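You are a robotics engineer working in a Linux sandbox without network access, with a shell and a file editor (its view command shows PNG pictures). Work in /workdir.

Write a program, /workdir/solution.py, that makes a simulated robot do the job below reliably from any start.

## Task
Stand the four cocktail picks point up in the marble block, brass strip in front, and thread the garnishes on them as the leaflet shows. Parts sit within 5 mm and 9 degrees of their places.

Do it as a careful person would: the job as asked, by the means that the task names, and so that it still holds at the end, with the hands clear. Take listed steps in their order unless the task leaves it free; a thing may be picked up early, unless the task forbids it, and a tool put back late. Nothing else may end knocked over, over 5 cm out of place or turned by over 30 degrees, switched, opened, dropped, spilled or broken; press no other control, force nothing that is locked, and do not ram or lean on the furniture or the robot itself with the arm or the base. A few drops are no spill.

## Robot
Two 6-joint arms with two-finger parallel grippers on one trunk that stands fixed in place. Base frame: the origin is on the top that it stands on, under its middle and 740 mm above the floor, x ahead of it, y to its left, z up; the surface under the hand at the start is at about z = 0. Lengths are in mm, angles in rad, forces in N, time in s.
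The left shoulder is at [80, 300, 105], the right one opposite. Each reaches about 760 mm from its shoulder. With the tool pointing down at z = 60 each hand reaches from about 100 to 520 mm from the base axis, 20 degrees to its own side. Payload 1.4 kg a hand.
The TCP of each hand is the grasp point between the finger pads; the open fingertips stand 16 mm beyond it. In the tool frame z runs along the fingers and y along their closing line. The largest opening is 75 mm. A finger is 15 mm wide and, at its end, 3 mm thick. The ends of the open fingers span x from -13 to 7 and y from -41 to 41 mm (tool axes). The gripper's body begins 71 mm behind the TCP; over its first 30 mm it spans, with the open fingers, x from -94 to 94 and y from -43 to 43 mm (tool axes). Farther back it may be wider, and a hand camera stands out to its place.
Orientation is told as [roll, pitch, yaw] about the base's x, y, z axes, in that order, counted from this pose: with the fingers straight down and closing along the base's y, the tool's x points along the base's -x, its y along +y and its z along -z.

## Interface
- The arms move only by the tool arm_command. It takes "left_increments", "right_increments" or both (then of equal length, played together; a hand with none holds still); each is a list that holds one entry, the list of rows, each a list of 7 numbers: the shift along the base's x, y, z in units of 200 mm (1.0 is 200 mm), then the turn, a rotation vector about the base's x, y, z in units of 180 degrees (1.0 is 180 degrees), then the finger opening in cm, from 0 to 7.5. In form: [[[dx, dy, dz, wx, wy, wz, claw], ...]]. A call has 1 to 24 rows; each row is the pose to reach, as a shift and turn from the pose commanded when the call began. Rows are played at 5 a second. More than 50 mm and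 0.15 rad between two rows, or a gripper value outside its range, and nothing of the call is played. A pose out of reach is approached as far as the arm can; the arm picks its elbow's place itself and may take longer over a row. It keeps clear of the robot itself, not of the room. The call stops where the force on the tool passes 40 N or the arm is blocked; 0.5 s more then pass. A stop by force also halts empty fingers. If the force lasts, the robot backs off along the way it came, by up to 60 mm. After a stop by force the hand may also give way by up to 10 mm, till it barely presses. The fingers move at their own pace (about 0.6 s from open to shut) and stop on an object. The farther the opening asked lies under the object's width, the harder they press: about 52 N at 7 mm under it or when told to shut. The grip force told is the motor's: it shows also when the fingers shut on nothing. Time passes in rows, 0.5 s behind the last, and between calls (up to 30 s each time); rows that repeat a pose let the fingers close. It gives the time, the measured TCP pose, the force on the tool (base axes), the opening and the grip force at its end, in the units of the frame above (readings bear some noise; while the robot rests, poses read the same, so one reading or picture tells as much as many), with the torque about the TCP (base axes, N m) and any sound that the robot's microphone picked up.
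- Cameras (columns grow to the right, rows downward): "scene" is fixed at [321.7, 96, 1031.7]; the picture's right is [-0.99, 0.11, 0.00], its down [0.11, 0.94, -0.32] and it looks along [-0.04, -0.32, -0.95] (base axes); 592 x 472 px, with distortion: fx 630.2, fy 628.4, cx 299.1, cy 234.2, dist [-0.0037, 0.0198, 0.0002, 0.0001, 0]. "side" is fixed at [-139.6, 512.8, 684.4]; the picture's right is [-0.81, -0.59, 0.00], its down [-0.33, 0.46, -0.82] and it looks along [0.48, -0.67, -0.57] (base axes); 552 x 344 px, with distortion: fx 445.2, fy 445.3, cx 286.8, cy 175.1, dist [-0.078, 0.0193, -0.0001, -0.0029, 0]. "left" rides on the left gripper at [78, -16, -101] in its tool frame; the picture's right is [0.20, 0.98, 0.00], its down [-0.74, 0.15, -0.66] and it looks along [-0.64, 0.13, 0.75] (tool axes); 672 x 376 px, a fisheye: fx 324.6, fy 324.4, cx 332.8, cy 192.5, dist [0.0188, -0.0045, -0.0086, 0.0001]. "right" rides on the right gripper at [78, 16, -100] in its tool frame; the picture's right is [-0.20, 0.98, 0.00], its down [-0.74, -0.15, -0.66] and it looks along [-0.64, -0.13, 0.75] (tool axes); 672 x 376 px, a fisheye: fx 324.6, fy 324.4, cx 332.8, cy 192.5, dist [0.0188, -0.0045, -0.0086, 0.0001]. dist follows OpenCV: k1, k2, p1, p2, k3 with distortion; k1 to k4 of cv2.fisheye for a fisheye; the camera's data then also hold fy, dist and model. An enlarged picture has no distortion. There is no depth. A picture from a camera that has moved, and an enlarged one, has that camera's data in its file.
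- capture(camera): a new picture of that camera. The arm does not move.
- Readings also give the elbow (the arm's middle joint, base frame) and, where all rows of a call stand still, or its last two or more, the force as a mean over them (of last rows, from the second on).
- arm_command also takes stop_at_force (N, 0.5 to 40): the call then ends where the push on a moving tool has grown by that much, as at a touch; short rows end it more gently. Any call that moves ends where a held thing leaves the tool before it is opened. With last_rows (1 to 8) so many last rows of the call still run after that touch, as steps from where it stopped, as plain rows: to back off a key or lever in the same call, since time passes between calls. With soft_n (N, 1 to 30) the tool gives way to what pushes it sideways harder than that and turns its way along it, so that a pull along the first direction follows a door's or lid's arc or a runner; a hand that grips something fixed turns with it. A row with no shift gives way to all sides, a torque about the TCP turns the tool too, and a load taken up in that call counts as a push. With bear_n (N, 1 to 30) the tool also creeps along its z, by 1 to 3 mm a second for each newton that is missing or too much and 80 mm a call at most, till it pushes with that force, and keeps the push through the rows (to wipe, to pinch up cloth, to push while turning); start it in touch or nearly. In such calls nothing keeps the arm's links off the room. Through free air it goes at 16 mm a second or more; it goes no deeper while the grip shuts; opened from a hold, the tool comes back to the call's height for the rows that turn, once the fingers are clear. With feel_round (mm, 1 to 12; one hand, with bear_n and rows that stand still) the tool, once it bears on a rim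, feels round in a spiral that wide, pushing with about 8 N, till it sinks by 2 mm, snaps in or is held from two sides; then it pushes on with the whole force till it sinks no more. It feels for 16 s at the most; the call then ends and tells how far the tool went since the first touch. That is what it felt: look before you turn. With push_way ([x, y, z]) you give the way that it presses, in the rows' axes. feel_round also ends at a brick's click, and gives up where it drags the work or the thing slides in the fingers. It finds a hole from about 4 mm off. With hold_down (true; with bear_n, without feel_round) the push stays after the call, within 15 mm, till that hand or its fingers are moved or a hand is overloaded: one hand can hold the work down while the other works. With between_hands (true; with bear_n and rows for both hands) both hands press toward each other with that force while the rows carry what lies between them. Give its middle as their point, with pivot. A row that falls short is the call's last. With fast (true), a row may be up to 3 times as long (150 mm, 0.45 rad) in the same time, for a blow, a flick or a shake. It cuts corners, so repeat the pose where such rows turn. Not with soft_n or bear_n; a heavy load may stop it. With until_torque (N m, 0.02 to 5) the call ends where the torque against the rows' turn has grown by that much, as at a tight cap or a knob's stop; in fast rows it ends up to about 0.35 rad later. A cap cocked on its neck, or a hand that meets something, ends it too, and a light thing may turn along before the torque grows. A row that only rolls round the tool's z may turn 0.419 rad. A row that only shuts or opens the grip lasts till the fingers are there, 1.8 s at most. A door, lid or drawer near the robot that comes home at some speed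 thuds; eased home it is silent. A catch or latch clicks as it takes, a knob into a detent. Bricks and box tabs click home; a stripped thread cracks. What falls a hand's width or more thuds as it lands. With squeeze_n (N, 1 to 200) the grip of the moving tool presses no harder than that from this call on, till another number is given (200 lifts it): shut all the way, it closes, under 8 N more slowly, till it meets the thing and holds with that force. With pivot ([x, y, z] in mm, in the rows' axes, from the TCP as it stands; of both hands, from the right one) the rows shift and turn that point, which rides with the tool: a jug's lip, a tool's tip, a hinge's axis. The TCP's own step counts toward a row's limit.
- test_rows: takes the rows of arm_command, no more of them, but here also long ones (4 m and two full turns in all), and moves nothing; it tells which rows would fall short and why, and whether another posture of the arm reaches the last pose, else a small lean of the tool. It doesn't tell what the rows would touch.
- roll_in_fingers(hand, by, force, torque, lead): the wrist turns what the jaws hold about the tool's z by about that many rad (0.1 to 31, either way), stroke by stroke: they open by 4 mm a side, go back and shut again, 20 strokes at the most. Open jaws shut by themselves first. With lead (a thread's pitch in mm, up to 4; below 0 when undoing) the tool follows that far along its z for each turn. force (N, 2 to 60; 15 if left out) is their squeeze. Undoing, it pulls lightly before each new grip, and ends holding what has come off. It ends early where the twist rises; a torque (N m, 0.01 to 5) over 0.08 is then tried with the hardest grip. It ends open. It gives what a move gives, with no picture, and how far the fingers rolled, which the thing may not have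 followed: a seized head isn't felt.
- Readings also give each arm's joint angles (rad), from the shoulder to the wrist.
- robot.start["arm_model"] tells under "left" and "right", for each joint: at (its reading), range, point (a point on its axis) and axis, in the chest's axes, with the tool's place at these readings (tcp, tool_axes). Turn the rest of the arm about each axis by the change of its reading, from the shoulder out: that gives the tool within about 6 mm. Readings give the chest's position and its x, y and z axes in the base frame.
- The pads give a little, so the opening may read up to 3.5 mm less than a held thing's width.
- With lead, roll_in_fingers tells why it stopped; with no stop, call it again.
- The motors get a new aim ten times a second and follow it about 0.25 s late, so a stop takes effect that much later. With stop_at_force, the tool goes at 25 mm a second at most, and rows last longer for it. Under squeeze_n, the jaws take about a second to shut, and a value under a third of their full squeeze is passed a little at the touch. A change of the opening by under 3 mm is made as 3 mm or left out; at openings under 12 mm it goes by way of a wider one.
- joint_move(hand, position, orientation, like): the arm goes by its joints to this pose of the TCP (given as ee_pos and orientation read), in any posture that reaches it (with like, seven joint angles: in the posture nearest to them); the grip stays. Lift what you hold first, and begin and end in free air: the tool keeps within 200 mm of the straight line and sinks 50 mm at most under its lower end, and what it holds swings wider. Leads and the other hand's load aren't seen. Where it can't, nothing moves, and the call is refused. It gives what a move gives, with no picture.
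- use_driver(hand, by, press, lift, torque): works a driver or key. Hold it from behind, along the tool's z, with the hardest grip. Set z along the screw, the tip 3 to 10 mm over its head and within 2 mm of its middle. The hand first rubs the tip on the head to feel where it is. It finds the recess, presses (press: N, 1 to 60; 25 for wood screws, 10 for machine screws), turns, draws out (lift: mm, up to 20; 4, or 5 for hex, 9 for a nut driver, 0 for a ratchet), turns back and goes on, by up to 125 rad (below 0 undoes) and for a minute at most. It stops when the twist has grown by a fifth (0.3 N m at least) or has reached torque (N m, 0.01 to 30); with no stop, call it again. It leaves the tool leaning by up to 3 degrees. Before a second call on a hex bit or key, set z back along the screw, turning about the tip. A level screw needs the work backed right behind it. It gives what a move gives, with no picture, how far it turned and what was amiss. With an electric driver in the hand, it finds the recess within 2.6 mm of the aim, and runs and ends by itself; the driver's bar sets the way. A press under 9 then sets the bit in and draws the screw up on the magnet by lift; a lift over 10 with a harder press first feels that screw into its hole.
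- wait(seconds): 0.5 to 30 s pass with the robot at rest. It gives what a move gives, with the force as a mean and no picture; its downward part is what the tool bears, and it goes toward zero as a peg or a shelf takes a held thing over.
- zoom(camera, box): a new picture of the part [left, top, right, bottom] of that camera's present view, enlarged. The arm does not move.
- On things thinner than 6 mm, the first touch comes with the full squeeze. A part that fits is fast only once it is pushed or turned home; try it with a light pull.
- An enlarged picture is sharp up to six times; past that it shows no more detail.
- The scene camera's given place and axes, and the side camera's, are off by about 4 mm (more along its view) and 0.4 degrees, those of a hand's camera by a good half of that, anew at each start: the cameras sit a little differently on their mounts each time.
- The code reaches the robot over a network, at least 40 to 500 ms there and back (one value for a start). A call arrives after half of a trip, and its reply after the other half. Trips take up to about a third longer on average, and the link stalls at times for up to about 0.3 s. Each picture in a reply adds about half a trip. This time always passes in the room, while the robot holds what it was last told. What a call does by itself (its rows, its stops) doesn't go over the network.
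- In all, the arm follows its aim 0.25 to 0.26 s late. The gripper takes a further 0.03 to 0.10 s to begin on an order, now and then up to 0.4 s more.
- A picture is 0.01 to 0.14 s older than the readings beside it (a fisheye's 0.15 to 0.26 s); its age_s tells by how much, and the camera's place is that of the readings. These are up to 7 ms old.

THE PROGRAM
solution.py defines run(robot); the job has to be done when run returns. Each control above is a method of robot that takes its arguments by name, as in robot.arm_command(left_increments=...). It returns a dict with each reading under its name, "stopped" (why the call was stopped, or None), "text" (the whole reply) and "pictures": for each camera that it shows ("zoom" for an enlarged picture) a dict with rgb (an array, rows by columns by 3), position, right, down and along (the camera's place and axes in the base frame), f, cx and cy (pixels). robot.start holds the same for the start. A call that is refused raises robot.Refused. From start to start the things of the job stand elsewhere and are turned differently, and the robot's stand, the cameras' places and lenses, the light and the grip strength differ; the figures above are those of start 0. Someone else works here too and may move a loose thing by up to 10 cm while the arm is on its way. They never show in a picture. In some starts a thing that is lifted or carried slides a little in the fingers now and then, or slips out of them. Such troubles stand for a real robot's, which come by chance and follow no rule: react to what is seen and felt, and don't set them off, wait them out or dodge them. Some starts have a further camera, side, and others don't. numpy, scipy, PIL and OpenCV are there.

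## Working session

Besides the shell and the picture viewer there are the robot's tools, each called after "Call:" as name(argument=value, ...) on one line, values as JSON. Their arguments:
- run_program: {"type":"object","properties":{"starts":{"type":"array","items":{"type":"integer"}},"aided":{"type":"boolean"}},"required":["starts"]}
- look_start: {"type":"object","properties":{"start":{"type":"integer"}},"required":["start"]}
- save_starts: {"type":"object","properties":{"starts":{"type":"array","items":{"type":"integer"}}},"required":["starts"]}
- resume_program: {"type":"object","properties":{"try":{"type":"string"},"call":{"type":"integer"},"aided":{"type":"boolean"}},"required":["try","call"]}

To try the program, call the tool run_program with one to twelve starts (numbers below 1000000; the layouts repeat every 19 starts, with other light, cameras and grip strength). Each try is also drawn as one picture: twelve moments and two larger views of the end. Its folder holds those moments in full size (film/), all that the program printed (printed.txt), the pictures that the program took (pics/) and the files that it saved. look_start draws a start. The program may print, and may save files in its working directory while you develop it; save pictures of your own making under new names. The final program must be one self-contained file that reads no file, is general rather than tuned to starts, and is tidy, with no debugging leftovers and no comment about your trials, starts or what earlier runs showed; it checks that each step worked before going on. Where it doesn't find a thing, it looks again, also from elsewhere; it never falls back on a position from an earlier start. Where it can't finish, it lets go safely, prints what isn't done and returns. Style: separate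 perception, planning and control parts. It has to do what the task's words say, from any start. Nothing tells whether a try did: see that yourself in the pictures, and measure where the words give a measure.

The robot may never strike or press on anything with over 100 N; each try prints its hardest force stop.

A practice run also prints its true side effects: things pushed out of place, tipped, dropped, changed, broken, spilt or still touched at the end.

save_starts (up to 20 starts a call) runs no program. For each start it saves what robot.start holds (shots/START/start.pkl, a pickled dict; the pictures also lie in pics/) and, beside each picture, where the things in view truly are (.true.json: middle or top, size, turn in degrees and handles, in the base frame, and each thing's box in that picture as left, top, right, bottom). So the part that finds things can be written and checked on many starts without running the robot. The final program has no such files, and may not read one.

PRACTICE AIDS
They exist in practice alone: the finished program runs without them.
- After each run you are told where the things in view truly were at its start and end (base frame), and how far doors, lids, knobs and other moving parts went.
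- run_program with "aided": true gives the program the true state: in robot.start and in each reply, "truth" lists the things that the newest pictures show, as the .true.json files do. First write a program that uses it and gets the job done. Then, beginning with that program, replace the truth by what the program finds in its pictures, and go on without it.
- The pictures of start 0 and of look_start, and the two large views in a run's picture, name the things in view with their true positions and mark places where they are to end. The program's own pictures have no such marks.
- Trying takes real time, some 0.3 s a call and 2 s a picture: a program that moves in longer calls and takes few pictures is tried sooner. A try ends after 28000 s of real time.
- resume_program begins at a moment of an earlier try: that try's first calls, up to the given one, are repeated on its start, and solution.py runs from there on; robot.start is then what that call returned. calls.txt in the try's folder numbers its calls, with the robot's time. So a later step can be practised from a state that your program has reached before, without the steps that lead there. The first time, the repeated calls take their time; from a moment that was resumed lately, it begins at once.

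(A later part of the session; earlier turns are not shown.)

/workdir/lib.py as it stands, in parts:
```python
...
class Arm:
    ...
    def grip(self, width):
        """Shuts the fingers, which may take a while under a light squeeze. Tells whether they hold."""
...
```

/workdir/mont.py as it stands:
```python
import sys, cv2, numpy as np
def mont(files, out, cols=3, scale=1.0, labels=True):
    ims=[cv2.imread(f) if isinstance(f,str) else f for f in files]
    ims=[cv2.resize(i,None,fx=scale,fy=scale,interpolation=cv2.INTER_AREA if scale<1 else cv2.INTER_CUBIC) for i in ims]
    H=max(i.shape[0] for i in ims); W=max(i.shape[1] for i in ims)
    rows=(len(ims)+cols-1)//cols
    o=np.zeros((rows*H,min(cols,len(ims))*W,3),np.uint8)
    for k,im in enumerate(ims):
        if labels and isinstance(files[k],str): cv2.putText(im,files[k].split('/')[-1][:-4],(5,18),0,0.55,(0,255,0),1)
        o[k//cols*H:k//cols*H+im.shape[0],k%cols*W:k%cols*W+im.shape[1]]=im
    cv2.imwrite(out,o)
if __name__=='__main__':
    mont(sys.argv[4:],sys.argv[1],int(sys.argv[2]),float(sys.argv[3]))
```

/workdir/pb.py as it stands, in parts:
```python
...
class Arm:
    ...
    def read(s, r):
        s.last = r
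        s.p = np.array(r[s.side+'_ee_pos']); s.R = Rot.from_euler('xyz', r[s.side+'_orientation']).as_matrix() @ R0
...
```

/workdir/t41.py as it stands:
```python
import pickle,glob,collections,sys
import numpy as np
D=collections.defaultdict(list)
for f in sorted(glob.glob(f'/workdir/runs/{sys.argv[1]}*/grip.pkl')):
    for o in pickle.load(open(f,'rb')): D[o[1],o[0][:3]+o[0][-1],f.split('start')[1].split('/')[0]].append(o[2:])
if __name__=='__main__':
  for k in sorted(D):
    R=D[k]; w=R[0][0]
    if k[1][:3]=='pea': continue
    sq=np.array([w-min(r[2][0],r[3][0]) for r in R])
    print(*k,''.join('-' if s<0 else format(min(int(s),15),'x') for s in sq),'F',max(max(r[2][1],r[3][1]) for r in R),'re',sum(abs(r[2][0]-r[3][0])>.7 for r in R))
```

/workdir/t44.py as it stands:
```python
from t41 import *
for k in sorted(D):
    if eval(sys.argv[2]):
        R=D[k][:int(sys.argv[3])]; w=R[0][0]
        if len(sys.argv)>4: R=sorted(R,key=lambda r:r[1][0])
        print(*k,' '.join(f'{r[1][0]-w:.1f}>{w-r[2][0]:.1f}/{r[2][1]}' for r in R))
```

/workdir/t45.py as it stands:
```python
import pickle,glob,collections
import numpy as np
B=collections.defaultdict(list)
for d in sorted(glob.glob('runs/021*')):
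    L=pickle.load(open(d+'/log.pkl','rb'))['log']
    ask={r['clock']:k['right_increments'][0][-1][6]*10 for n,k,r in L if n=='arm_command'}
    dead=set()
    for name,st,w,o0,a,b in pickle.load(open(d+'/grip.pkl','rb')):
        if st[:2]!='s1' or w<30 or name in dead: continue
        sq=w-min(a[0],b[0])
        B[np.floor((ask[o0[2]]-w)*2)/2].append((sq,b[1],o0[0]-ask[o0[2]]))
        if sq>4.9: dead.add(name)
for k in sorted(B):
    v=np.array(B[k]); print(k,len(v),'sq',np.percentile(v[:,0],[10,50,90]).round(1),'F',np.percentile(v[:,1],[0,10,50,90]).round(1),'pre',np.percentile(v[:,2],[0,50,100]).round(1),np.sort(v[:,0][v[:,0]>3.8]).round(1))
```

```bash
cd /workdir && python3 -c "
import pickle
for s in (1003,1020):
  for m,seq in sorted(pickle.load(open(f'runs/024_start{s}/grip.pkl','rb')),key=lambda a:a[0]):
    print(m,seq[0][0],' '.join(f'{a[0]-b[0]:.1f}/{b[1]:.0f}@{b[2]-a[2]:.1f}' for a,b in zip(seq,seq[1:])))
"
```

```text
0 60.1 60.1/11@4.5 0.0/12@0.9 0.0/11@0.9 0.0/11@0.9
0 60.3 60.3/45@4.4 0.0/46@0.8 0.0/46@0.9 0.0/45@0.9
0 60.3 59.5/0@4.3 0.0/0@0.9 0.0/0@0.9 0.0/0@0.9
0 60.1 60.1/13@4.5 0.0/12@0.9 0.0/12@0.9 0.0/12@0.9
0 60.3 60.3/6@4.5 0.0/6@0.9 0.0/6@0.9 0.0/6@0.9
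0 60.1 60.1/10@4.5 0.0/10@0.9 0.0/10@0.9 0.0/10@0.9
1 59.8 9.9/0@0.9 15.1/0@1.0 14.8/0@1.0 15.3/0@0.9
1 60.1 18.0/0@1.4 29.9/0@2.1 11.9/0@0.9 0.0/0@0.9
1 59.5 18.9/0@1.6 15.1/0@0.9 12.0/0@0.9 13.5/22@0.9
1 59.8 15.1/0@1.5 15.1/0@0.8 11.9/0@1.0 17.7/0@0.9
1 59.8 18.2/0@1.6 17.9/0@1.2 12.0/0@0.9 11.7/0@0.9
1 59.5 9.8/0@0.9 12.0/0@0.9 15.1/0@0.9 17.4/0@1.0
2 60.1 16.2/0@1.4 29.9/0@1.9 14.0/12@1.9 0.0/12@1.9
2 60.1 9.9/0@0.9 27.1/0@1.9 23.1/10@1.9 0.0/10@1.9
2 59.8 19.0/0@1.6 27.0/0@1.9 13.8/16@1.9 0.0/16@1.9
2 60.3 18.2/0@1.6 29.9/0@2.0 11.4/0@1.9 0.0/0@1.9
2 60.1 15.9/0@1.4 30.2/0@1.9 14.0/10@1.9 0.0/10@1.9
2 60.3 16.1/0@1.4 29.9/0@1.9 14.3/6@1.9 0.0/6@2.0
3 60.1 12.0/0@1.0 18.2/0@1.2 12.0/0@0.9 17.9/0@1.2 0.0/0@0.9 0.0/0@0.8
3 60.1 10.2/0@0.9 17.9/0@1.2 15.1/0@1.0 16.9/11@1.2 0.0/11@0.9 0.0/10@0.9
3 59.8 10.1/0@1.0 18.0/0@1.2 15.1/0@0.9 16.6/19@1.2 0.0/19@0.9 0.0/18@0.9
3 59.5 16.1/0@1.4 18.7/0@1.2 19.8/0@1.1 4.9/23@1.2 0.0/22@0.9 0.0/23@0.9
3 59.8 9.1/0@0.9 17.9/0@1.2 15.1/0@0.9 17.7/0@1.1 0.0/0@0.9 0.0/0@1.0
3 59.8 15.9/0@1.5 17.9/0@1.1 15.1/0@1.0 10.9/14@1.2 0.0/14@0.9 0.0/14@0.9
0 58.8 58.8/12@4.2 0.0/11@0.9 0.0/11@0.8 0.0/12@0.9
0 59.6 59.6/25@4.4 0.0/25@0.9 0.0/25@0.9 0.0/25@0.9
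0 59.9 59.9/11@4.4 0.0/11@0.9 0.0/11@0.8 0.0/10@0.9
0 59.6 59.6/18@4.4 0.0/19@0.9 0.0/19@0.8 0.0/18@0.9
0 60.3 60.3/2@4.4 0.0/2@0.9 0.0/2@0.9 0.0/2@0.8
0 59.9 59.9/16@4.4 0.0/15@0.9 0.0/16@0.8 0.0/15@0.9
1 60.3 9.2/0@0.9 11.9/0@0.9 14.8/0@0.8 12.2/0@0.9
1 60.3 18.1/0@1.4 11.9/0@0.9 14.4/0@0.8 15.9/45@0.9
1 59.6 18.2/0@1.4 14.8/0@1.0 12.2/0@0.9 14.4/0@0.8
1 59.6 15.2/0@1.3 11.8/0@0.9 15.2/0@0.9 17.4/3@0.8
1 59.9 15.9/0@1.4 15.1/0@0.9 14.1/0@0.9 14.8/12@0.9
1 59.9 9.9/0@0.9 12.3/0@0.9 14.0/0@0.8 13.0/0@0.9
2 60.3 10.0/0@0.9 29.9/0@2.0 20.4/5@1.9 0.0/5@1.9
2 59.6 9.3/0@0.9 32.9/0@2.0 17.4/0@1.9 0.0/0@1.8
2 59.9 9.9/0@0.9 27.1/0@1.8 22.9/14@1.9 0.0/14@1.8
2 59.6 14.8/0@1.4 28.5/0@1.8 16.3/0@1.9 0.0/0@1.8
2 59.9 11.8/0@1.0 30.0/0@2.0 17.7/0@1.9 0.0/0@1.9
2 59.9 9.9/0@0.9 27.1/0@1.9 22.9/13@1.8 0.0/13@2.0
3 59.9 9.9/0@1.0 18.2/0@1.1 15.2/0@1.0 16.6/16@1.2 0.0/16@0.8 0.0/16@0.9
3 59.6 10.0/0@0.9 17.8/0@1.1 12.2/0@0.9 19.6/18@1.1 0.0/18@0.9 0.0/18@0.9
3 59.9 17.7/0@1.4 16.3/0@1.1 13.7/0@0.9 11.8/0@1.1 0.0/0@0.9 0.0/0@0.8
3 59.9 18.1/0@1.5 18.1/0@1.1 11.9/0@0.9 11.8/0@1.1 0.0/0@0.9 0.0/0@0.8
3 60.3 18.1/0@1.5 17.8/0@1.1 12.2/0@0.9 12.2/46@1.2 0.0/45@0.8 0.0/45@0.9
3 60.3 11.8/0@1.1 18.2/0@1.1 19.6/0@1.3 10.7/45@1.2 0.0/45@0.8 0.0/45@1.0
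```

```bash
cd /workdir && python3 t44.py 022 "k[0][0]=='P' and k[1][:3] in ('ora','lim')" 14; python3 -c "
import pickle,glob
for f in sorted(glob.glob('runs/019*/grip.pkl')):
  R=pickle.load(open(f,'rb'))
  for n in ('lime wheel8','orange wheel9'):
    r=[x for x in R if x[0]==n]
    if r: print(n[:4],r[0][1],' '.join(f'{x[2]-x[4]:.1f}/{x[5]:.1f}' for x in r))
"
```

```text
P200 lim1 101 0.4>2.2/3.1 0.4>2.2/3.4 0.9>2.7/4.8 1.2>2.2/3.2 0.6>3.3/5.6 0.6>3.3/6.0 0.6>2.2/0.8 0.6>2.2/0.0 0.6>2.2/0.0 0.6>2.2/0.0 0.6>2.2/0.0 0.6>2.2/0.0 0.6>2.2/0.0 0.6>2.2/0.1
P200 ora0 1003 0.7>3.7/4.6 0.4>2.2/2.8 0.7>3.5/4.9 0.4>2.2/1.8 0.4>2.2/2.4 1.0>3.2/3.5 0.7>3.7/4.7 0.4>2.2/2.3 0.4>2.2/1.8 1.0>3.2/3.7 1.0>3.2/4.3 0.7>1.9/2.0 1.0>3.2/4.1 0.7>3.7/4.9
P200 ora2 606 0.2>2.2/2.2 0.9>3.0/3.4 1.0>3.1/4.2 1.0>3.3/4.8 0.9>3.1/3.8 1.0>3.3/4.4 0.9>3.1/4.3 0.9>3.1/3.7 0.9>3.4/4.4 0.7>3.0/3.5 1.0>3.3/3.8 0.9>3.0/3.8 0.9>3.0/3.9 1.0>3.3/4.7
P200b lim1 606 1.8>1.7/2.4 1.4>2.6/4.1 1.4>2.6/3.9 1.0>1.4/0.0 1.5>1.4/0.0 1.5>1.4/0.1 1.5>1.4/0.1 1.5>1.4/0.0 1.5>1.4/0.1 1.5>1.4/0.0 1.5>1.4/0.0 1.5>1.4/0.1 1.4>1.7/0.1 1.4>1.7/0.1
P200b ora0 101 2.0>1.9/1.3 1.2>1.6/1.8 1.5>3.2/4.0 1.0>1.9/2.6 1.2>1.6/1.5 1.5>3.2/4.2 1.7>1.9/1.6 1.2>1.6/1.9 1.2>2.2/0.2 1.0>2.2/0.1 1.0>2.2/0.0 1.0>2.2/0.1 1.0>2.2/0.0 1.0>2.2/0.0
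P200b ora2 1007 1.2>1.6/0.0 1.2>1.6/0.1 1.2>1.6/0.2 1.2>1.6/0.1 1.5>1.6/0.1 1.5>1.6/0.1 1.5>1.6/0.1 1.5>1.6/0.1 1.5>1.6/0.1 1.5>1.6/0.1 1.5>1.6/0.0 1.5>1.6/0.1 1.5>1.6/0.0 1.2>1.6/0.1
P200b ora2 1020 1.4>1.5/0.0 1.4>1.5/0.1 1.4>1.5/0.0 1.4>1.5/0.1 1.4>1.5/0.1 1.4>1.5/0.2 1.8>1.2/0.1 1.8>1.2/0.0 1.8>1.2/0.0 1.8>1.2/0.1 1.8>1.2/0.0 1.8>1.2/0.1 1.8>1.2/0.1 1.8>1.2/0.0
P6 lim1 1003 0.9>2.7/1.9 1.4>2.5/1.5 0.4>3.0/2.4 0.9>2.7/2.4 1.4>2.5/1.4 0.4>3.0/2.6 0.9>2.7/2.1 1.4>2.5/1.6 0.4>3.0/2.3 0.9>4.0/5.1 0.9>2.7/1.9 1.4>2.5/0.8 0.6>3.0/2.5 0.9>2.7/1.6
P6 ora0 1007 0.4>2.2/2.5 1.0>4.2/7.6 0.7>2.7/3.3 0.4>2.2/2.9 0.7>2.7/3.0 0.4>2.9/3.6 1.2>2.4/2.8 0.7>2.7/3.3 1.2>3.2/4.2 0.7>4.2/7.0 0.7>2.7/2.7 0.2>2.2/2.1 0.7>4.5/7.4 1.2>2.4/2.8
P6 ora0 1020 0.7>2.6/2.3 1.1>2.3/2.8 0.7>2.6/3.1 1.1>3.8/4.6 0.3>2.3/2.2 0.7>4.9/6.5 0.3>2.3/1.8 0.7>2.6/0.0 0.3>2.6/0.0 0.3>2.6/0.1 0.7>3.4/0.1 0.7>3.4/0.0 0.7>3.4/0.1 0.7>2.3/0.0
P6 ora2 101 1.0>2.7/1.3 1.2>2.7/1.1 0.4>2.4/0.9 0.4>3.2/1.9 0.7>2.9/1.1 1.2>2.7/1.2 1.2>2.7/0.5 0.4>3.2/1.6 0.7>2.9/1.7 1.0>2.7/1.1 1.2>4.2/3.6 1.0>2.9/1.2 1.2>2.7/1.4 1.2>2.7/0.9
lime 1.5s3 1.2/2.1 2.7/5.0 2.5/5.0 2.5/4.5 2.5/4.5 2.5/4.5 2.5/4.0 1.2/2.0 2.0/2.7 1.4/2.2 2.5/4.5 2.5/4.6
oran 2.2s1 1.4/1.6 1.9/2.5 1.6/1.8 2.7/0.0 1.6/0.2 1.6/0.0 3.7/0.0 1.6/0.1 3.7/0.1 1.6/0.0 1.6/0.1 1.6/0.1
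lime 1.5s3 0.8/1.8 2.5/3.3 2.3/1.7 3.1/0.2 1.3/0.1 1.9/0.0 1.7/0.1 1.7/0.0 1.9/0.1 2.1/0.1 2.1/0.1 2.3/0.0
oran 2.2s1 2.1/0.5 3.6/3.0 1.7/0.1 3.2/2.6 2.1/0.7 1.9/0.3 1.9/0.8 1.9/0.4 3.4/2.5 3.8/3.6 3.4/3.1 3.8/3.0
lime 1.5s1 1.7/1.8 1.4/1.5 1.9/2.5 1.5/2.0 1.3/1.3 1.8/2.3 1.5/2.1 1.2/1.4 1.8/1.8 1.5/1.6 1.9/2.9 1.6/2.2
oran 1.5s3 1.6/0.4 0.6/0.0 0.6/0.0 1.6/0.0 0.6/0.0 1.6/0.0 1.6/0.0 0.6/0.0 0.6/0.2 1.6/0.0 0.6/0.0 1.6/0.1
lime 2.2s3 4.1/10.0 2.9/5.5 4.1/9.7 2.9/5.4 2.9/5.0 4.1/9.7 4.1/9.1 2.9/5.1 2.4/0.9 1.4/0.1 1.2/0.0 1.2/0.0
oran shuts1 2.0/2.7 1.5/2.1 2.0/2.7 1.5/2.3 1.3/1.6 2.0/2.7 1.5/1.6 1.3/1.9 1.8/3.0 0.8/0.5 1.5/1.6 1.0/2.1
lime 1.5s1 3.0/3.5 0.9/0.3 0.9/0.0 0.9/0.0 0.9/0.1 0.9/0.0 1.2/0.0 1.2/0.0 1.2/0.1 1.2/0.1 1.2/0.1 1.2/0.0
oran 1.5s3 2.0/0.5 1.1/0.1 1.7/0.6 1.7/0.1 1.7/0.3 0.8/0.2 1.7/0.0 1.7/0.0 1.7/0.1 1.7/0.0 1.7/0.1 1.7/0.0
lime shuts1 0.6/1.5 3.4/5.2 3.8/4.2 -8.2/0.3 -7.4/0.6 -10.6/1.2 0.1/0.8 2.5/1.4 5.2/5.6 3.8/2.3 3.6/2.5 3.3/1.7
oran 1.5s1 2.2/1.4 1.0/0.1 1.2/0.1 1.4/0.0 1.4/0.0 1.5/0.0 3.3/1.4 2.2/0.4 1.4/0.1 1.4/0.1 1.5/0.2 1.7/0.7
```

```bash
cd /workdir && python3 t45.py; python3 t41.py 021 | grep '^s1' | cut -c1-90
```

```text
7.0 31 sq [1.4 2.2 3.5] F [0.7 0.9 2.1 3.5] pre [-0.6 -0.1  0.6] [4.2]
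7.5 36 sq [1.1 1.9 3.6] F [0.7 1.  1.8 3.4] pre [-0.5 -0.   0.6] [3.9 4.2 7.6]
8.0 33 sq [1.  1.7 3.5] F [0.3 0.8 1.7 3.9] pre [-0.7 -0.1  0.4] [5.4 7.8]
8.5 25 sq [0.9 2.4 3.4] F [0.6 0.9 1.9 4.4] pre [-0.6  0.   0.5] [4.2 6.2]
9.0 28 sq [1.1 2.4 2.9] F [0.4 1.1 2.7 3.6] pre [-0.6 -0.1  0.5] [4.9]
9.5 29 sq [1.6 2.2 3. ] F [0.6 1.  2.2 3.7] pre [-0.6 -0.1  0.5] [5.9]
10.0 32 sq [1.4 2.2 3.8] F [0.6 0.9 2.  3.9] pre [-0.6  0.1  0.5] [4.2 4.2 5.7]
10.5 32 sq [1.1 2.2 4.2] F [0.9 1.  2.  4.7] pre [-0.5 -0.   0.5] [4.  4.2 4.5 5.6 7.1]
11.0 10 sq [1.4 1.8 2.2] F [1.3 1.4 1.5 1.8] pre [-0.5 -0.1  0.6] []
s1move che3 1007 121212131313133331 F 5.9 re 0
s1move che3 1020 122022111021111122 F 5.6 re 0
s1move che3 1023 111102211002202012 F 5.8 re 0
s1move lim1 1003 1101200120111122220221576686998a8998 F 6.4 re 0
s1move oli5 1008 100011110111010101 F 6.0 re 0
s1move oli5 101 332223223342233433 F 6.9 re 0
s1move oli5 606 112112222322333233 F 5.5 re 0
s1move oli6 1003 213323444344444343 F 6.2 re 0
s1move ora0 1008 222432332332333212234232334452445464 F 17.5 re 2
s1move ora0 101 132132222213132423112221121212212755 F 18.2 re 0
s1move ora0 606 112212121012153353334774645546445558 F 15.1 re 1
s1pure che3 1003 212212211111121111 F 6.5 re 0
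s1pure oli5 1007 111111221223233322 F 5.6 re 0
s1pure oli5 1020 322134433434333433 F 6.7 re 0
s1pure oli5 1023 221121122222211222 F 5.7 re 0
s1pure ora0 1007 111011121021222212112321112111111022 F 5.3 re 0
s1pure ora0 1020 1112112112222122176668897788a78aabae F 10.1 re 1
s1pure ora0 1023 211375445555446444554364655554465545 F 13.2 re 0
s1pure ora2 1008 121122121211212121211211422644444344 F 6.1 re 0
s1pure ora2 101 321211341212311131222321223413211213 F 5.9 re 0
s1pure ora2 606 111211321211111112114333332323235433 F 5.2 re 1
```

```bash
cd /workdir && python3 - <<'EOF'
import pickle,glob
for f in sorted(glob.glob('runs/022*/grip.pkl')):
    R=pickle.load(open(f,'rb'))
    for i,(n,st,w,o0,a,b) in enumerate(R):
        if st[0]=='P' and (a[1]>12 or w-a[0]>5 or o0[1]>2 or abs(o0[0]-w-1)>2):
            print(f[14:19],n[:4],st,f'pre {o0[0]-w:.1f}/{o0[1]} -> {w-a[0]:.1f}/{a[1]} dt {a[2]-o0[2]:.1f}', end=' | ')
print()
for f in sorted(glob.glob('runs/01[89]*/grip.pkl')):
    for x in pickle.load(open(f,'rb')):
        if x[2]>30 and (x[5]>10 or x[2]-x[4]>5): print(f[5:18],x[0][:4],x[1],f'{x[2]-x[4]:.1f}/{x[5]} {x[2]-x[6]:.1f}/{x[7]}',end=' | ')
EOF
```

```text
1007/ pine P200b pre 2.1/0.0 -> 3.6/33.5 dt 1.3 | 606/g pear P200b pre 1.6/0.0 -> 2.0/46.4 dt 1.3 | 606/g pear P200b pre 1.6/0.0 -> 2.0/46.2 dt 1.4 | 606/g pear P200b pre 1.7/0.1 -> 1.5/12.2 dt 1.5 | 606/g pear P200b pre 2.0/0.1 -> 2.0/50.0 dt 1.3 | 606/g pear P200b pre 1.6/0.2 -> 2.0/46.1 dt 1.3 | 606/g pine P200 pre 1.1/0.0 -> 1.0/12.3 dt 1.4 | 606/g pine P200 pre 1.1/0.0 -> 1.0/12.6 dt 1.4 | 606/g pine P200 pre 1.0/0.1 -> 1.0/13.7 dt 1.4 | 606/g pine P200 pre 1.0/0.1 -> 1.1/13.1 dt 1.4 | 606/g pine P200 pre 1.0/0.0 -> 1.1/12.3 dt 1.5 | 606/g pine P200 pre 1.0/0.0 -> 1.0/12.2 dt 1.3 | 606/g pine P200 pre 1.0/0.0 ->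 1.1/12.2 dt 1.4 | 
018_start101/ lime s1 5.3/11.4 6.1/5.0 | 018_start101/ lime p3s1 8.2/14.7 9.8/5.9 | 018_start101/ lime p3s1 8.5/1.7 8.5/1.9 | 018_start101/ lime s2 9.0/3.3 9.0/3.7 | 018_start101/ lime s2 9.2/4.1 9.2/3.8 | 018_start101/ lime p3s2 9.5/5.2 9.5/4.7 | 018_start101/ lime p3s2 9.0/2.8 9.0/2.9 | 018_start34/g lime p3s2 9.6/0.1 10.7/6.6 | 018_start34/g lime p3s2 9.3/2.2 9.3/2.8 | 019_start606/ lime shuts1 5.2/5.6 5.2/5.6 | 
```

```bash
cd /workdir; cat dv.py fits.py dips.py; sed -n '/TAKE orange/,/TAKE/p' runs/020_start1008/notes.txt | head -42 | cut -c1-150
```

```text
from lib import *
import pickle,time,sys,json
from mont import mont
np.set_printoptions(precision=2,suppress=True,linewidth=200)
def dec(p): return dict(p,rgb=cv2.imdecode(p['rgb'],1)[:,:,::-1].copy())
def rp(r): return Pose(r['right_ee_pos'],Rotation.from_euler('xyz',r['right_orientation']).as_matrix()@FINGERS_DOWN)
def truth(s): return json.load(open(f'/workdir/shots/{s%19}/pics/000_scene.true.json'))['things']
def draw(view,things,others=(),k=1,flip=True,col=(0,255,0),im=None):
    if im is None: im=cv2.resize(view.rgb[:,:,::-1],None,fx=k,fy=k,interpolation=cv2.INTER_CUBIC)
    for t in things:
        P,_=shown_edges(t.shape,t.pose,view,others)
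        for u in view.project(t.pose.outward(P)): cv2.circle(im,tuple(np.round(((u+.5)*k-.5)*16).astype(int)),16,col,-1,cv2.LINE_AA,4)
    return im[::-1,::-1].copy() if flip else im
SH={s.name:s for s in (*GARNISHES,PICK,BLOCK,HOLDER,TRAY)}
def thing(t): return Thing(SH[t[0]],Pose(t[1],t[2]),t[3])
class Run:
    def __init__(s,name):
        s.name=name; D=pickle.load(open(f'/workdir/runs/{name}/log.pkl','rb')); s.D=D; s.log=D['log']; s.start=s.log[0][2]; s._v={}
        s.fits=[(k,r) for n,k,r in s.log if n=='measure']
        s.K=Kinematics(s.start,'right'); s.C=Calibration(s.K,rp(s.start).inverse()@camera_pose(s.start['pictures']['right'])); s.C.errors=D['errors']; s.C.landmarks=D['landmarks']
    def view(s,n):
        if n not in s._v:
            if len(s._v)>30: s._v.pop(next(iter(s._v)))
            d=s.D['views'][n]; v=View(dec(d['picture']),Pose(*d['pose']) if 'pose' in d else None); v.n=n; v.truth=d['truth']
            if 'tool' in d: v.tool=Pose(*d['tool']); v.opening=d['opening']; v.screens=hand_things(v.tool,v.opening); v.motors=d['motors']; v.play=d['play']
            s._v[n]=v
        return s._v[n]
    def survey(s,lo=0,hi=45): return [s.view(n) for n,d in s.D['views'].items() if 'pose' in d and d['picture'].get('model')=='fisheye' and lo<=n<hi and d.get('side')!='left']
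def ortho(v,o,ex,ey,nx,ny):
    g=np.asarray(o,float)+np.arange(nx)[None,:,None]*np.asarray(ex,float)+np.arange(ny)[:,None,None]*np.asarray(ey,float)
    return sample(v.rgb[:,:,::-1].copy(),v.project(g)), Survey.sharpness(v,g)
def mosaic(V,*a):
    t=0;w=1e-3
    for v in V: i,k=ortho(v,*a); t=t+i*k[...,None]**2; w=w+k[...,None]**2
    return (t/w).astype(np.uint8)
def old(run):
    L=pickle.load(open(f'/workdir/runs/{run}/log.pkl','rb')); st=L[0][2]; K=Kinematics(st,'right'); mount=rp(st).inverse()@camera_pose(st['pictures']['right'])
    S=[]; play=np.zeros(6); qp=None
    for l in L:
        r=l[2]
        if 'right_ee_pos' in r:
            q0=np.array(r['right_joint angles'])[K.JOINTS]; q=K.solve(rp(r),q0)
            if qp is not None: play=np.clip(play+(q-qp)/Calibration.PLAY,-1,1)
            qp=q
        if 'right' in r['pictures']:
            p=dec(r['pictures']['right']); v=View(p); v.motors=K.solve(camera_pose(p)@mount.inverse(),q); v.play=play; v.opening=75; S.append(v)
    return S
def relocate(V,C):
    for v in V: v.tool=C.kinematics.pose(C.joints(v.motors,v.play)); v.pose=v.tool@C.mount; v.screens=hand_things(v.tool,v.opening)
def moves(r):
    K=r.K; aim=rp(r.start); rd=lambda rep:(np.array(rep['right_joint angles'])[K.JOINTS]+K.solve(rp(rep),np.array(rep['right_joint angles'])[K.JOINTS]))/2
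    q=rd(r.start); qa=q; out=[]; n=-1
    for nm,k,rep in r.log:
        n+=nm!='measure'
        if nm!='arm_command': continue
        rows=np.array(k['right_increments'][0]); P=Pose(aim.p+rows[:,:3]*200,turn(rows[:,3:6]*np.pi)@aim.R); q1=rd(rep)
        A=K.solve(P,q1); out.append(dict(n=n,a0=qa,q0=q,A=A,a1=A[-1],q1=q1,F=rep['right_force'])); aim=Pose(P.p[-1],P.R[-1]); q,qa=q1,A[-1]
        if rep['stopped'] or 'out of reach' in rep['text']: aim=rp(rep); qa=q; out.pop()
    return out
from dv import *
# usage: fits.py cols scale run:view,view ...
ims=[]
for a in sys.argv[3:]:
  name,ns=a.split(':'); r=Run(name)
  for n in map(int,ns.split(',')):
    n=min(r.D['views'],key=lambda k:abs(k-n)); v=r.view(n); im=None; best={}
    for k,o in r.fits:
        if k['views']==[n] and o['support']>best.get(o['after'][0],[-1])[0]+.05: best[o['after'][0]]=(o['support'],k,o)
    for su,k,o in best.values(): im=draw(v,[thing(o['after'])],[thing(x) for x in k['others'] if x[0] in SH],flip=False,im=im)
    if im is None: im=draw(v,[],flip=False)
    if 'tool' in r.D['views'][n]: im=im[::-1,::-1].copy()
    cv2.putText(im,f'{name[4:]} {n} '+' '.join(f'{b[0]:.2f}' for b in best.values()),(5,25),0,0.8,(0,255,0),2); ims.append(im)
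mont(ims,'v/a.png',int(sys.argv[1]),float(sys.argv[2]))
import re,sys,glob
import numpy as np
for d in sorted(sum((glob.glob(f'runs/{a}*') for a in sys.argv[1:]),[])):
    L=open(d+'/notes.txt').read().split('\n'); out=[]
    for i,l in enumerate(L):
        if '== PUT' in l: out.append('| '+l.split('PUT ')[1][:3]+l.split()[-1])
        if re.match(r'\d+  dip',l):
            e=[float(x) for x in re.search(r'err \[([^\]]*)',l)[1].split()]
            out.append('ok' if e[2]<-7 and abs(e[0])<1.5 else f'X{e}')
        if 'fingers (0,)' in l: out.append('{'+' '.join(l.split()[-2:])+'}')
    print(d[5:],' '.join(out))
266 == TAKE orange wheel [255.1  44.8   1.8] tilt 29 heading 45
267  glide 1 True [ 421.2 -152.2  149. ] err [ 0.6 -0.4 -1.7] F [-2.6, -1.2, -2.2] op 32.2
268  travel 1 None [254.   43.8  48.4] err [ 1.6  0.4 -0.8] F [-0.2, 0.5, 2.2] op 61.2
269   fit measure orange wheel 0.86 [255.8  44.8   2.3] d [ 0.5 -0.5  0.4] lean [ 0.1 -0.1]
270  glide 1 True [254.7  43.8   7.9] err [-0.6  0.8 -0.3] F [-0.3, -1.0, 1.9] op 61.2
271   fit measure orange wheel 0.86 [255.9  44.5   2.4] d [-0.1 -0.3  0.1] lean [ 0.3 -0.3]
272  settle 1 True [254.9  43.5   4. ] err [-0.2  0.5  0.2] F [0.1, 0.0, 1.4] op 61.2
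273  fingers (0,) {} -> 48.6 0.7
274  glide 1 True [256.   44.4  30.4] err [ 0.3  0.  -2.5] F [0.1, -0.2, -1.6] op 48.6
274 == PUT orange wheel heading 7
275  glide 1 True [256.2  44.7 148.1] err [ 0.1 -0.8 -0.5] F [-1.8, -3.9, -3.1] op 48.6
276  travel 1 None [401.9  33.6 149.2] err [-0.3  0.4 -0.1] F [-2.7, -3.8, -3.6] op 48.6
278   fit orient marble block 0.71 [403.5 -59.6  -7.3] d [ 0.3  0.5 -0.4] lean [ 0.3 -0. ]
278   fit triangu orange wheel 0.77 [403.5  34.7 148.9] d [ 2.1  0.5 -0.2] lean [ 0.4 -0.2]
278   fit measure orange wheel 0.73 [403.7  34.6 148.3] d [ 0.1 -0.1 -0.6] lean [-0.1 -0.5]
278   fit triangu pick 0.57 [400.3  33.5   1.7] d [ 0.2  0.3 -0.3] lean [0.8 0.2]
278   fit measure pick 0.77 [400.3  33.6   1.4] d [-0.   0.1 -0.3] lean [0.6 0.4]
279  glide 1 True [401.5  34.6 127.4] err [ 1.2 -2.4 -6.5] F [4.0, 3.4, 1.2] op 48.6
280  settle 1 True [401.5  34.6 119.4] err [-0.1 -0.6 -0.2] F [1.1, 1.5, -0.9] op 48.6
282   fit orient marble block 0.73 [403.4 -59.8  -7.2] d [ 0.2  0.3 -0.3] lean [0.3 0. ]
282   fit triangu orange wheel 0.80 [401.  34. 119.] d [-0.5  0.1 -0.2] lean [2.  0.3]
282   fit measure orange wheel 0.77 [401.   34.  119.4] d [ 0.  -0.   0.4] lean [1.5 0.1]
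282   fit triangu pick 0.59 [400.4  33.3   1.9] d [ 0.2  0.1 -0.1] lean [0.5 0.4]
282   fit measure pick 0.82 [400.1  33.7   2.1] d [-0.2  0.4  0.2] lean [0.5 0.2]
282  settle 0 True [401.2  34.3 120.1] err [-0.2 -0.3 -0.7] F [1.1, 1.5, -0.9] op 48.6
283  dip 1 None 110.12521802883587 err [ 0.4  0.3 -7.1] F [-0.1, 0.1, 1.0] op 48.6
285   fit orient marble block 0.74 [403.4 -59.8  -7.2] d [ 0.1  0.3 -0.3] lean [0.3 0. ]
285   fit triangu orange wheel 0.85 [401.1  34.6 113.1] d [-0.4  0.1  0.1] lean [2.5 0.7]
285   fit measure orange wheel 0.80 [401.1  34.6 113.2] d [ 0.  -0.   0.1] lean [2.1 0.5]
285   fit triangu pick 0.61 [400.2  33.2   2.1] d [ 0.  -0.   0.1] lean [0.6 0.2]
285   fit measure pick 0.68 [400.2  33.3   3.4] d [0.  0.1 1.3] lean [0.2 0.5]
286  glide 1 True [400.5  33.3  68.4] err [ 0.5  0.2 -1.4] F [5.3, 6.0, 2.0] op 46.9
288   fit orient marble block 0.74 [403.4 -60.   -7. ] d [ 0.1  0.1 -0. ] lean [0.3 0. ]
288   fit triangu orange wheel 0.69 [400.7  33.5  66.5] d [-0.3  0.  -0.4] lean [ 1.5 -0.8]
288   fit measure orange wheel 0.78 [400.8  33.5  67.5] d [0.1 0.  0.9] lean [ 1.2 -0.9]
288   fit triangu pick 0.54 [400.2  33.2   2.3] d [ 0.  -0.   0.3] lean [1. 0.]
288   fit measure pick 0.63 [399.8  34.2   3.8] d [-0.3  1.   1.5] lean [0.3 0.1]
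288  settle 0 True [400.5  33.3  68.4] err [ 0.3  0.2 -0.9] F [5.3, 6.0, 2.0] op 46.9
289  fingers (np.float64(59.0),) {} -> 59.1 0.0
290   fit measure orange wheel 0.84 [399.6  33.5  67.2] d [-0.8  0.3  1.8] lean [ 0.5 -0.3]
290 == TAKE lime wheel [147.9 -66.5   3.5] tilt 23 heading 37
345 == TAKE orange wheel [ 270.3 -161.1    1.4] tilt 29 heading 37
```

```bash
cd /workdir && cat > t46.py <<'EOF'
import re,sys,glob
import numpy as np
np.set_printoptions(precision=1,suppress=True,linewidth=200)
def err(l): return np.array([float(x) for x in re.search(r'err \[([^\]]*)',l)[1].split()])
def op(l): return float(l.split()[-1])
T=[];H=[];F=[];S=[];G=[];DP=[];K=[];T0=[]
for d in sorted(sum((glob.glob(f'runs/{a}*/notes.txt') for a in sys.argv[1:]),[])):
    txt=open(d).read()
    for part in txt.split('== TAKE')[1:]:
        a=[l for l in part.split('== PUT')[0].split('\n') if re.match(r'\d+  (glide|travel|settle)',l)]
        k=[i for i,l in enumerate(a) if 'travel' in l]
        if k and len(a)>k[0]+1 and 'glide' in a[k[0]+1]: G.append(err(a[k[0]+1])); T0.append(err(a[k[0]]))
        if '== PUT' not in part: continue
        L=[l for l in part.split('== PUT')[1].split('\n') if re.match(r'\d+  (glide|travel|settle|dip)',l)]
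        k=[i for i,l in enumerate(L) if 'travel' in l]; j=[i for i,l in enumerate(L) if ' dip' in l]
        if not k or not j or len(L)<=j[-1]+1: continue
        T.append(err(L[k[0]])); H.append(err(L[k[0]+1])); S.append(err(L[j[0]-1])); DP.append(err(L[j[0]])); F.append(err(L[j[-1]+1]))
        if op(L[0])-op(L[-1])>0.6: K.append((d[14:18],part[1:5],[op(l) for l in (L[0],L[j[-1]],L[j[-1]+1],L[-1])],err(L[j[-1]+1])))
for n,A in zip(('take travel','take glide','travel','hover','predip','dip','final'),(T0,G,T,H,S,DP,F)): print(n,len(A),*np.percentile(A,[0,5,50,95,100],axis=0).T)
for k in K: print(*k)
EOF
python3 t46.py 020
```

```text
take travel 112 [-3.6 -1.9 -0.2  1.5  3. ] [-2.5 -1.6  0.1  1.7  3.1] [-3.4 -2.5 -0.3  1.6  2.3]
take glide 112 [-2.9 -2.  -0.6  0.6  2.5] [-2.1 -1.1  0.2  1.6  2.6] [-5.5 -2.  -0.3  1.5  2.3]
travel 107 [-4.  -2.3 -0.6  1.5  2.6] [-3.8 -2.5 -0.3  1.4  3. ] [-7.  -4.5 -0.9  1.5  2.1]
hover 107 [-4.8 -3.  -0.6  1.8  2.3] [-3.8 -2.5 -0.9  0.8  1.3] [-7.1 -6.5 -3.1  0.1  1.4]
predip 107 [-1.6 -0.9 -0.2  1.1  1.6] [-0.8 -0.7  0.   0.7  1.7] [-1.6  0.7  4.8  8.1  9.3]
dip 107 [-1.9 -1.3 -0.3  1.1  2. ] [-1.3 -1.  -0.1  1.1  1.5] [-13.2 -12.5 -10.   -7.8  -6. ]
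final 107 [-2.7 -1.7 -0.2  1.1  2.1] [-2.4 -1.7 -0.3  1.1  2.7] [-3.5 -2.9 -1.8 -0.   0.5]
1007 lime [40.3, 40.3, 40.0, 35.9] [ 0.5 -0.5 -2. ]
1008 oran [48.6, 48.6, 46.9, 46.9] [ 0.5  0.2 -1.4]
```

```bash
cd /workdir && sed -n '/TAKE orange/,$p' runs/020_start1006/notes.txt | sed -n '10,34p' | cut -c1-150; grep -n 'marble' runs/020_start1006/notes.txt | head -12 | cut -c1-130
```

```text
300 == PUT orange wheel heading -17
301  glide 1 True [304.7 -34.4 147.4] err [-0.1 -0.1 -1.3] F [-1.9, -1.9, -1.8] op 48.2
302  travel 1 None [459.4 -54.5 158.4] err [-1.1 -0.3 -0.6] F [-4.4, -3.0, -3.3] op 48.2
304   fit orient marble block 0.61 [ 437.6 -146.5    1.5] d [-0.  -0.1  0. ] lean [ 0.2 -0. ]
304   fit triangu orange wheel 0.66 [463.1 -54.2 155.2] d [ 4.5  1.6 -2.6] lean [ 0.4 -0.1]
304   fit measure orange wheel 0.57 [463.8 -55.2 155.2] d [ 0.9 -0.7 -0.1] lean [-0.1 -0.2]
304   fit triangu pick 0.59 [461.  -55.3  10. ] d [ 0.4  0.7 -0.6] lean [0.4 1.1]
304   fit measure pick 0.73 [460.6 -55.    8. ] d [-0.4  0.2 -2. ] lean [ 4.1 -1.2]
305  glide 1 True [468.1 -59.7 133.7] err [ 1.  -0.6 -6.1] F [4.4, 3.8, 2.0] op 48.2
307  settle 2 True [468.1 -59.7 125.7] err [-0.3  0.4  1.5] F [0.4, -0.3, -0.9] op 48.2
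309   fit orient marble block 0.62 [ 439.5 -144.3    0.2] d [ 1.2  2.5 -1.3] lean [ 0.2 -0.2]
309   fit triangu orange wheel 0.14 [466.9 -59.  126.6] d [-1.  -0.1 -0.7] lean [5.6 0.1]
309   fit measure orange wheel 0.14 [467.2 -59.  125.8] d [-0.7 -0.  -1.5] lean [4.  0.1]
309 SETBACK the orange wheel is not seen where it should be
310  glide 1 True [467.9 -59.3 147.6] err [-0.8 -1.   0.7] F [-3.6, -3.1, -3.4] op 48.2
311  travel 1 None [ 395.8 -299.1  145.7] err [-0.4 -0.1 -3. ] F [3.7, 0.8, 1.2] op 48.2
313  travel 1 None [ 388.8 -254.3  152.1] err [-0.3 -0.4 -1.1] F [-3.3, -1.0, -2.1] op 48.2
315  travel 1 None [ 310.3 -245.9  217.8] err [-1.3  0.2 -2.6] F [2.1, -0.1, 1.2] op 48.2
317  travel 1 None [ 291.8 -233.5  145.4] err [-0.9 -0.7 -2.6] F [-0.5, -0.2, 1.0] op 48.2
319  travel 1 None [ 230.9 -284.1  167.1] err [-1.5  0.7 -1.1] F [2.5, 0.2, 1.3] op 48.2
322  travel 2 None [ 261.5 -223.1  218. ] err [0.5 1.9 0.4] F [1.5, 0.4, -0.3] op 48.2
324  travel 1 None [ 348.5 -218.9  145.3] err [ 1.4 -1.9 -1. ] F [-0.1, -0.2, -1.0] op 48.2
326  travel 1 None [ 361.6 -153.3  146.3] err [-0.8  0.3 -2.8] F [2.0, 0.0, 0.8] op 48.2
328  travel 1 None [ 294.7 -189.6  258.9] err [-0.7  1.4 -1.9] F [1.0, 0.8, -1.7] op 48.2
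330  travel 1 None [ 336.1 -179.6  146.3] err [-1.8 -0.  -1.8] F [0.0, 0.2, 1.1] op 48.2
20:38   fit find marble block 0.57 [ 436.5 -145.8    2. ] d [-2.4 -0.   2. ] lean [0. 0.]
21:38   fit find marble block 0.45 [448.  -83.6   0.7] d [-0.7  0.3  0.7] lean [0. 0.]
22:38   fit find marble block 0.40 [ 436.2 -156.2   -0.6] d [-0.9  1.6 -0.6] lean [0. 0.]
23:38   fit find marble block 0.42 [ 440.1 -129.6    0.7] d [-1.   0.8  0.7] lean [0. 0.]
59:41   fit orient marble block 0.58 [ 444.4 -124.3  -29.7] d [ 14.3  17.9 -31.7] lean [ 1.  -2.7]
60:42   fit orient marble block 0.56 [ 437.4 -146.3    2.4] d [ 0.7 -0.8  0.5] lean [0. 0.]
73:59   fit measure marble block 0.85 [ 437.6 -145.5    2.7] d [1.2 0.2 0.7] lean [-0. -0.]
74:60   fit orient marble block 0.59 [ 439.7 -144.     2.5] d [ 2.2  1.3 -0.2] lean [-0. -0.]
79:65   fit measure marble block 0.84 [ 436.6 -145.1    2.4] d [-1.   0.5 -0.3] lean [ 0. -0.]
80:66   fit orient marble block 0.59 [ 437.7 -145.     3.2] d [1.  0.  0.8] lean [-0.1  0.1]
85:68   fit measure marble block 0.84 [ 436.5 -145.     2.5] d [-0.1  0.2  0.1] lean [ 0. -0.]
86:69   fit orient marble block 0.58 [ 436.7 -144.9    2.6] d [0.3 0.1 0.1] lean [ 0. -0.]
```

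```bash
cd /workdir && python3 fits.py 2 0.75 020_start1006:303,304,308,309
```

```text
(no output)
```

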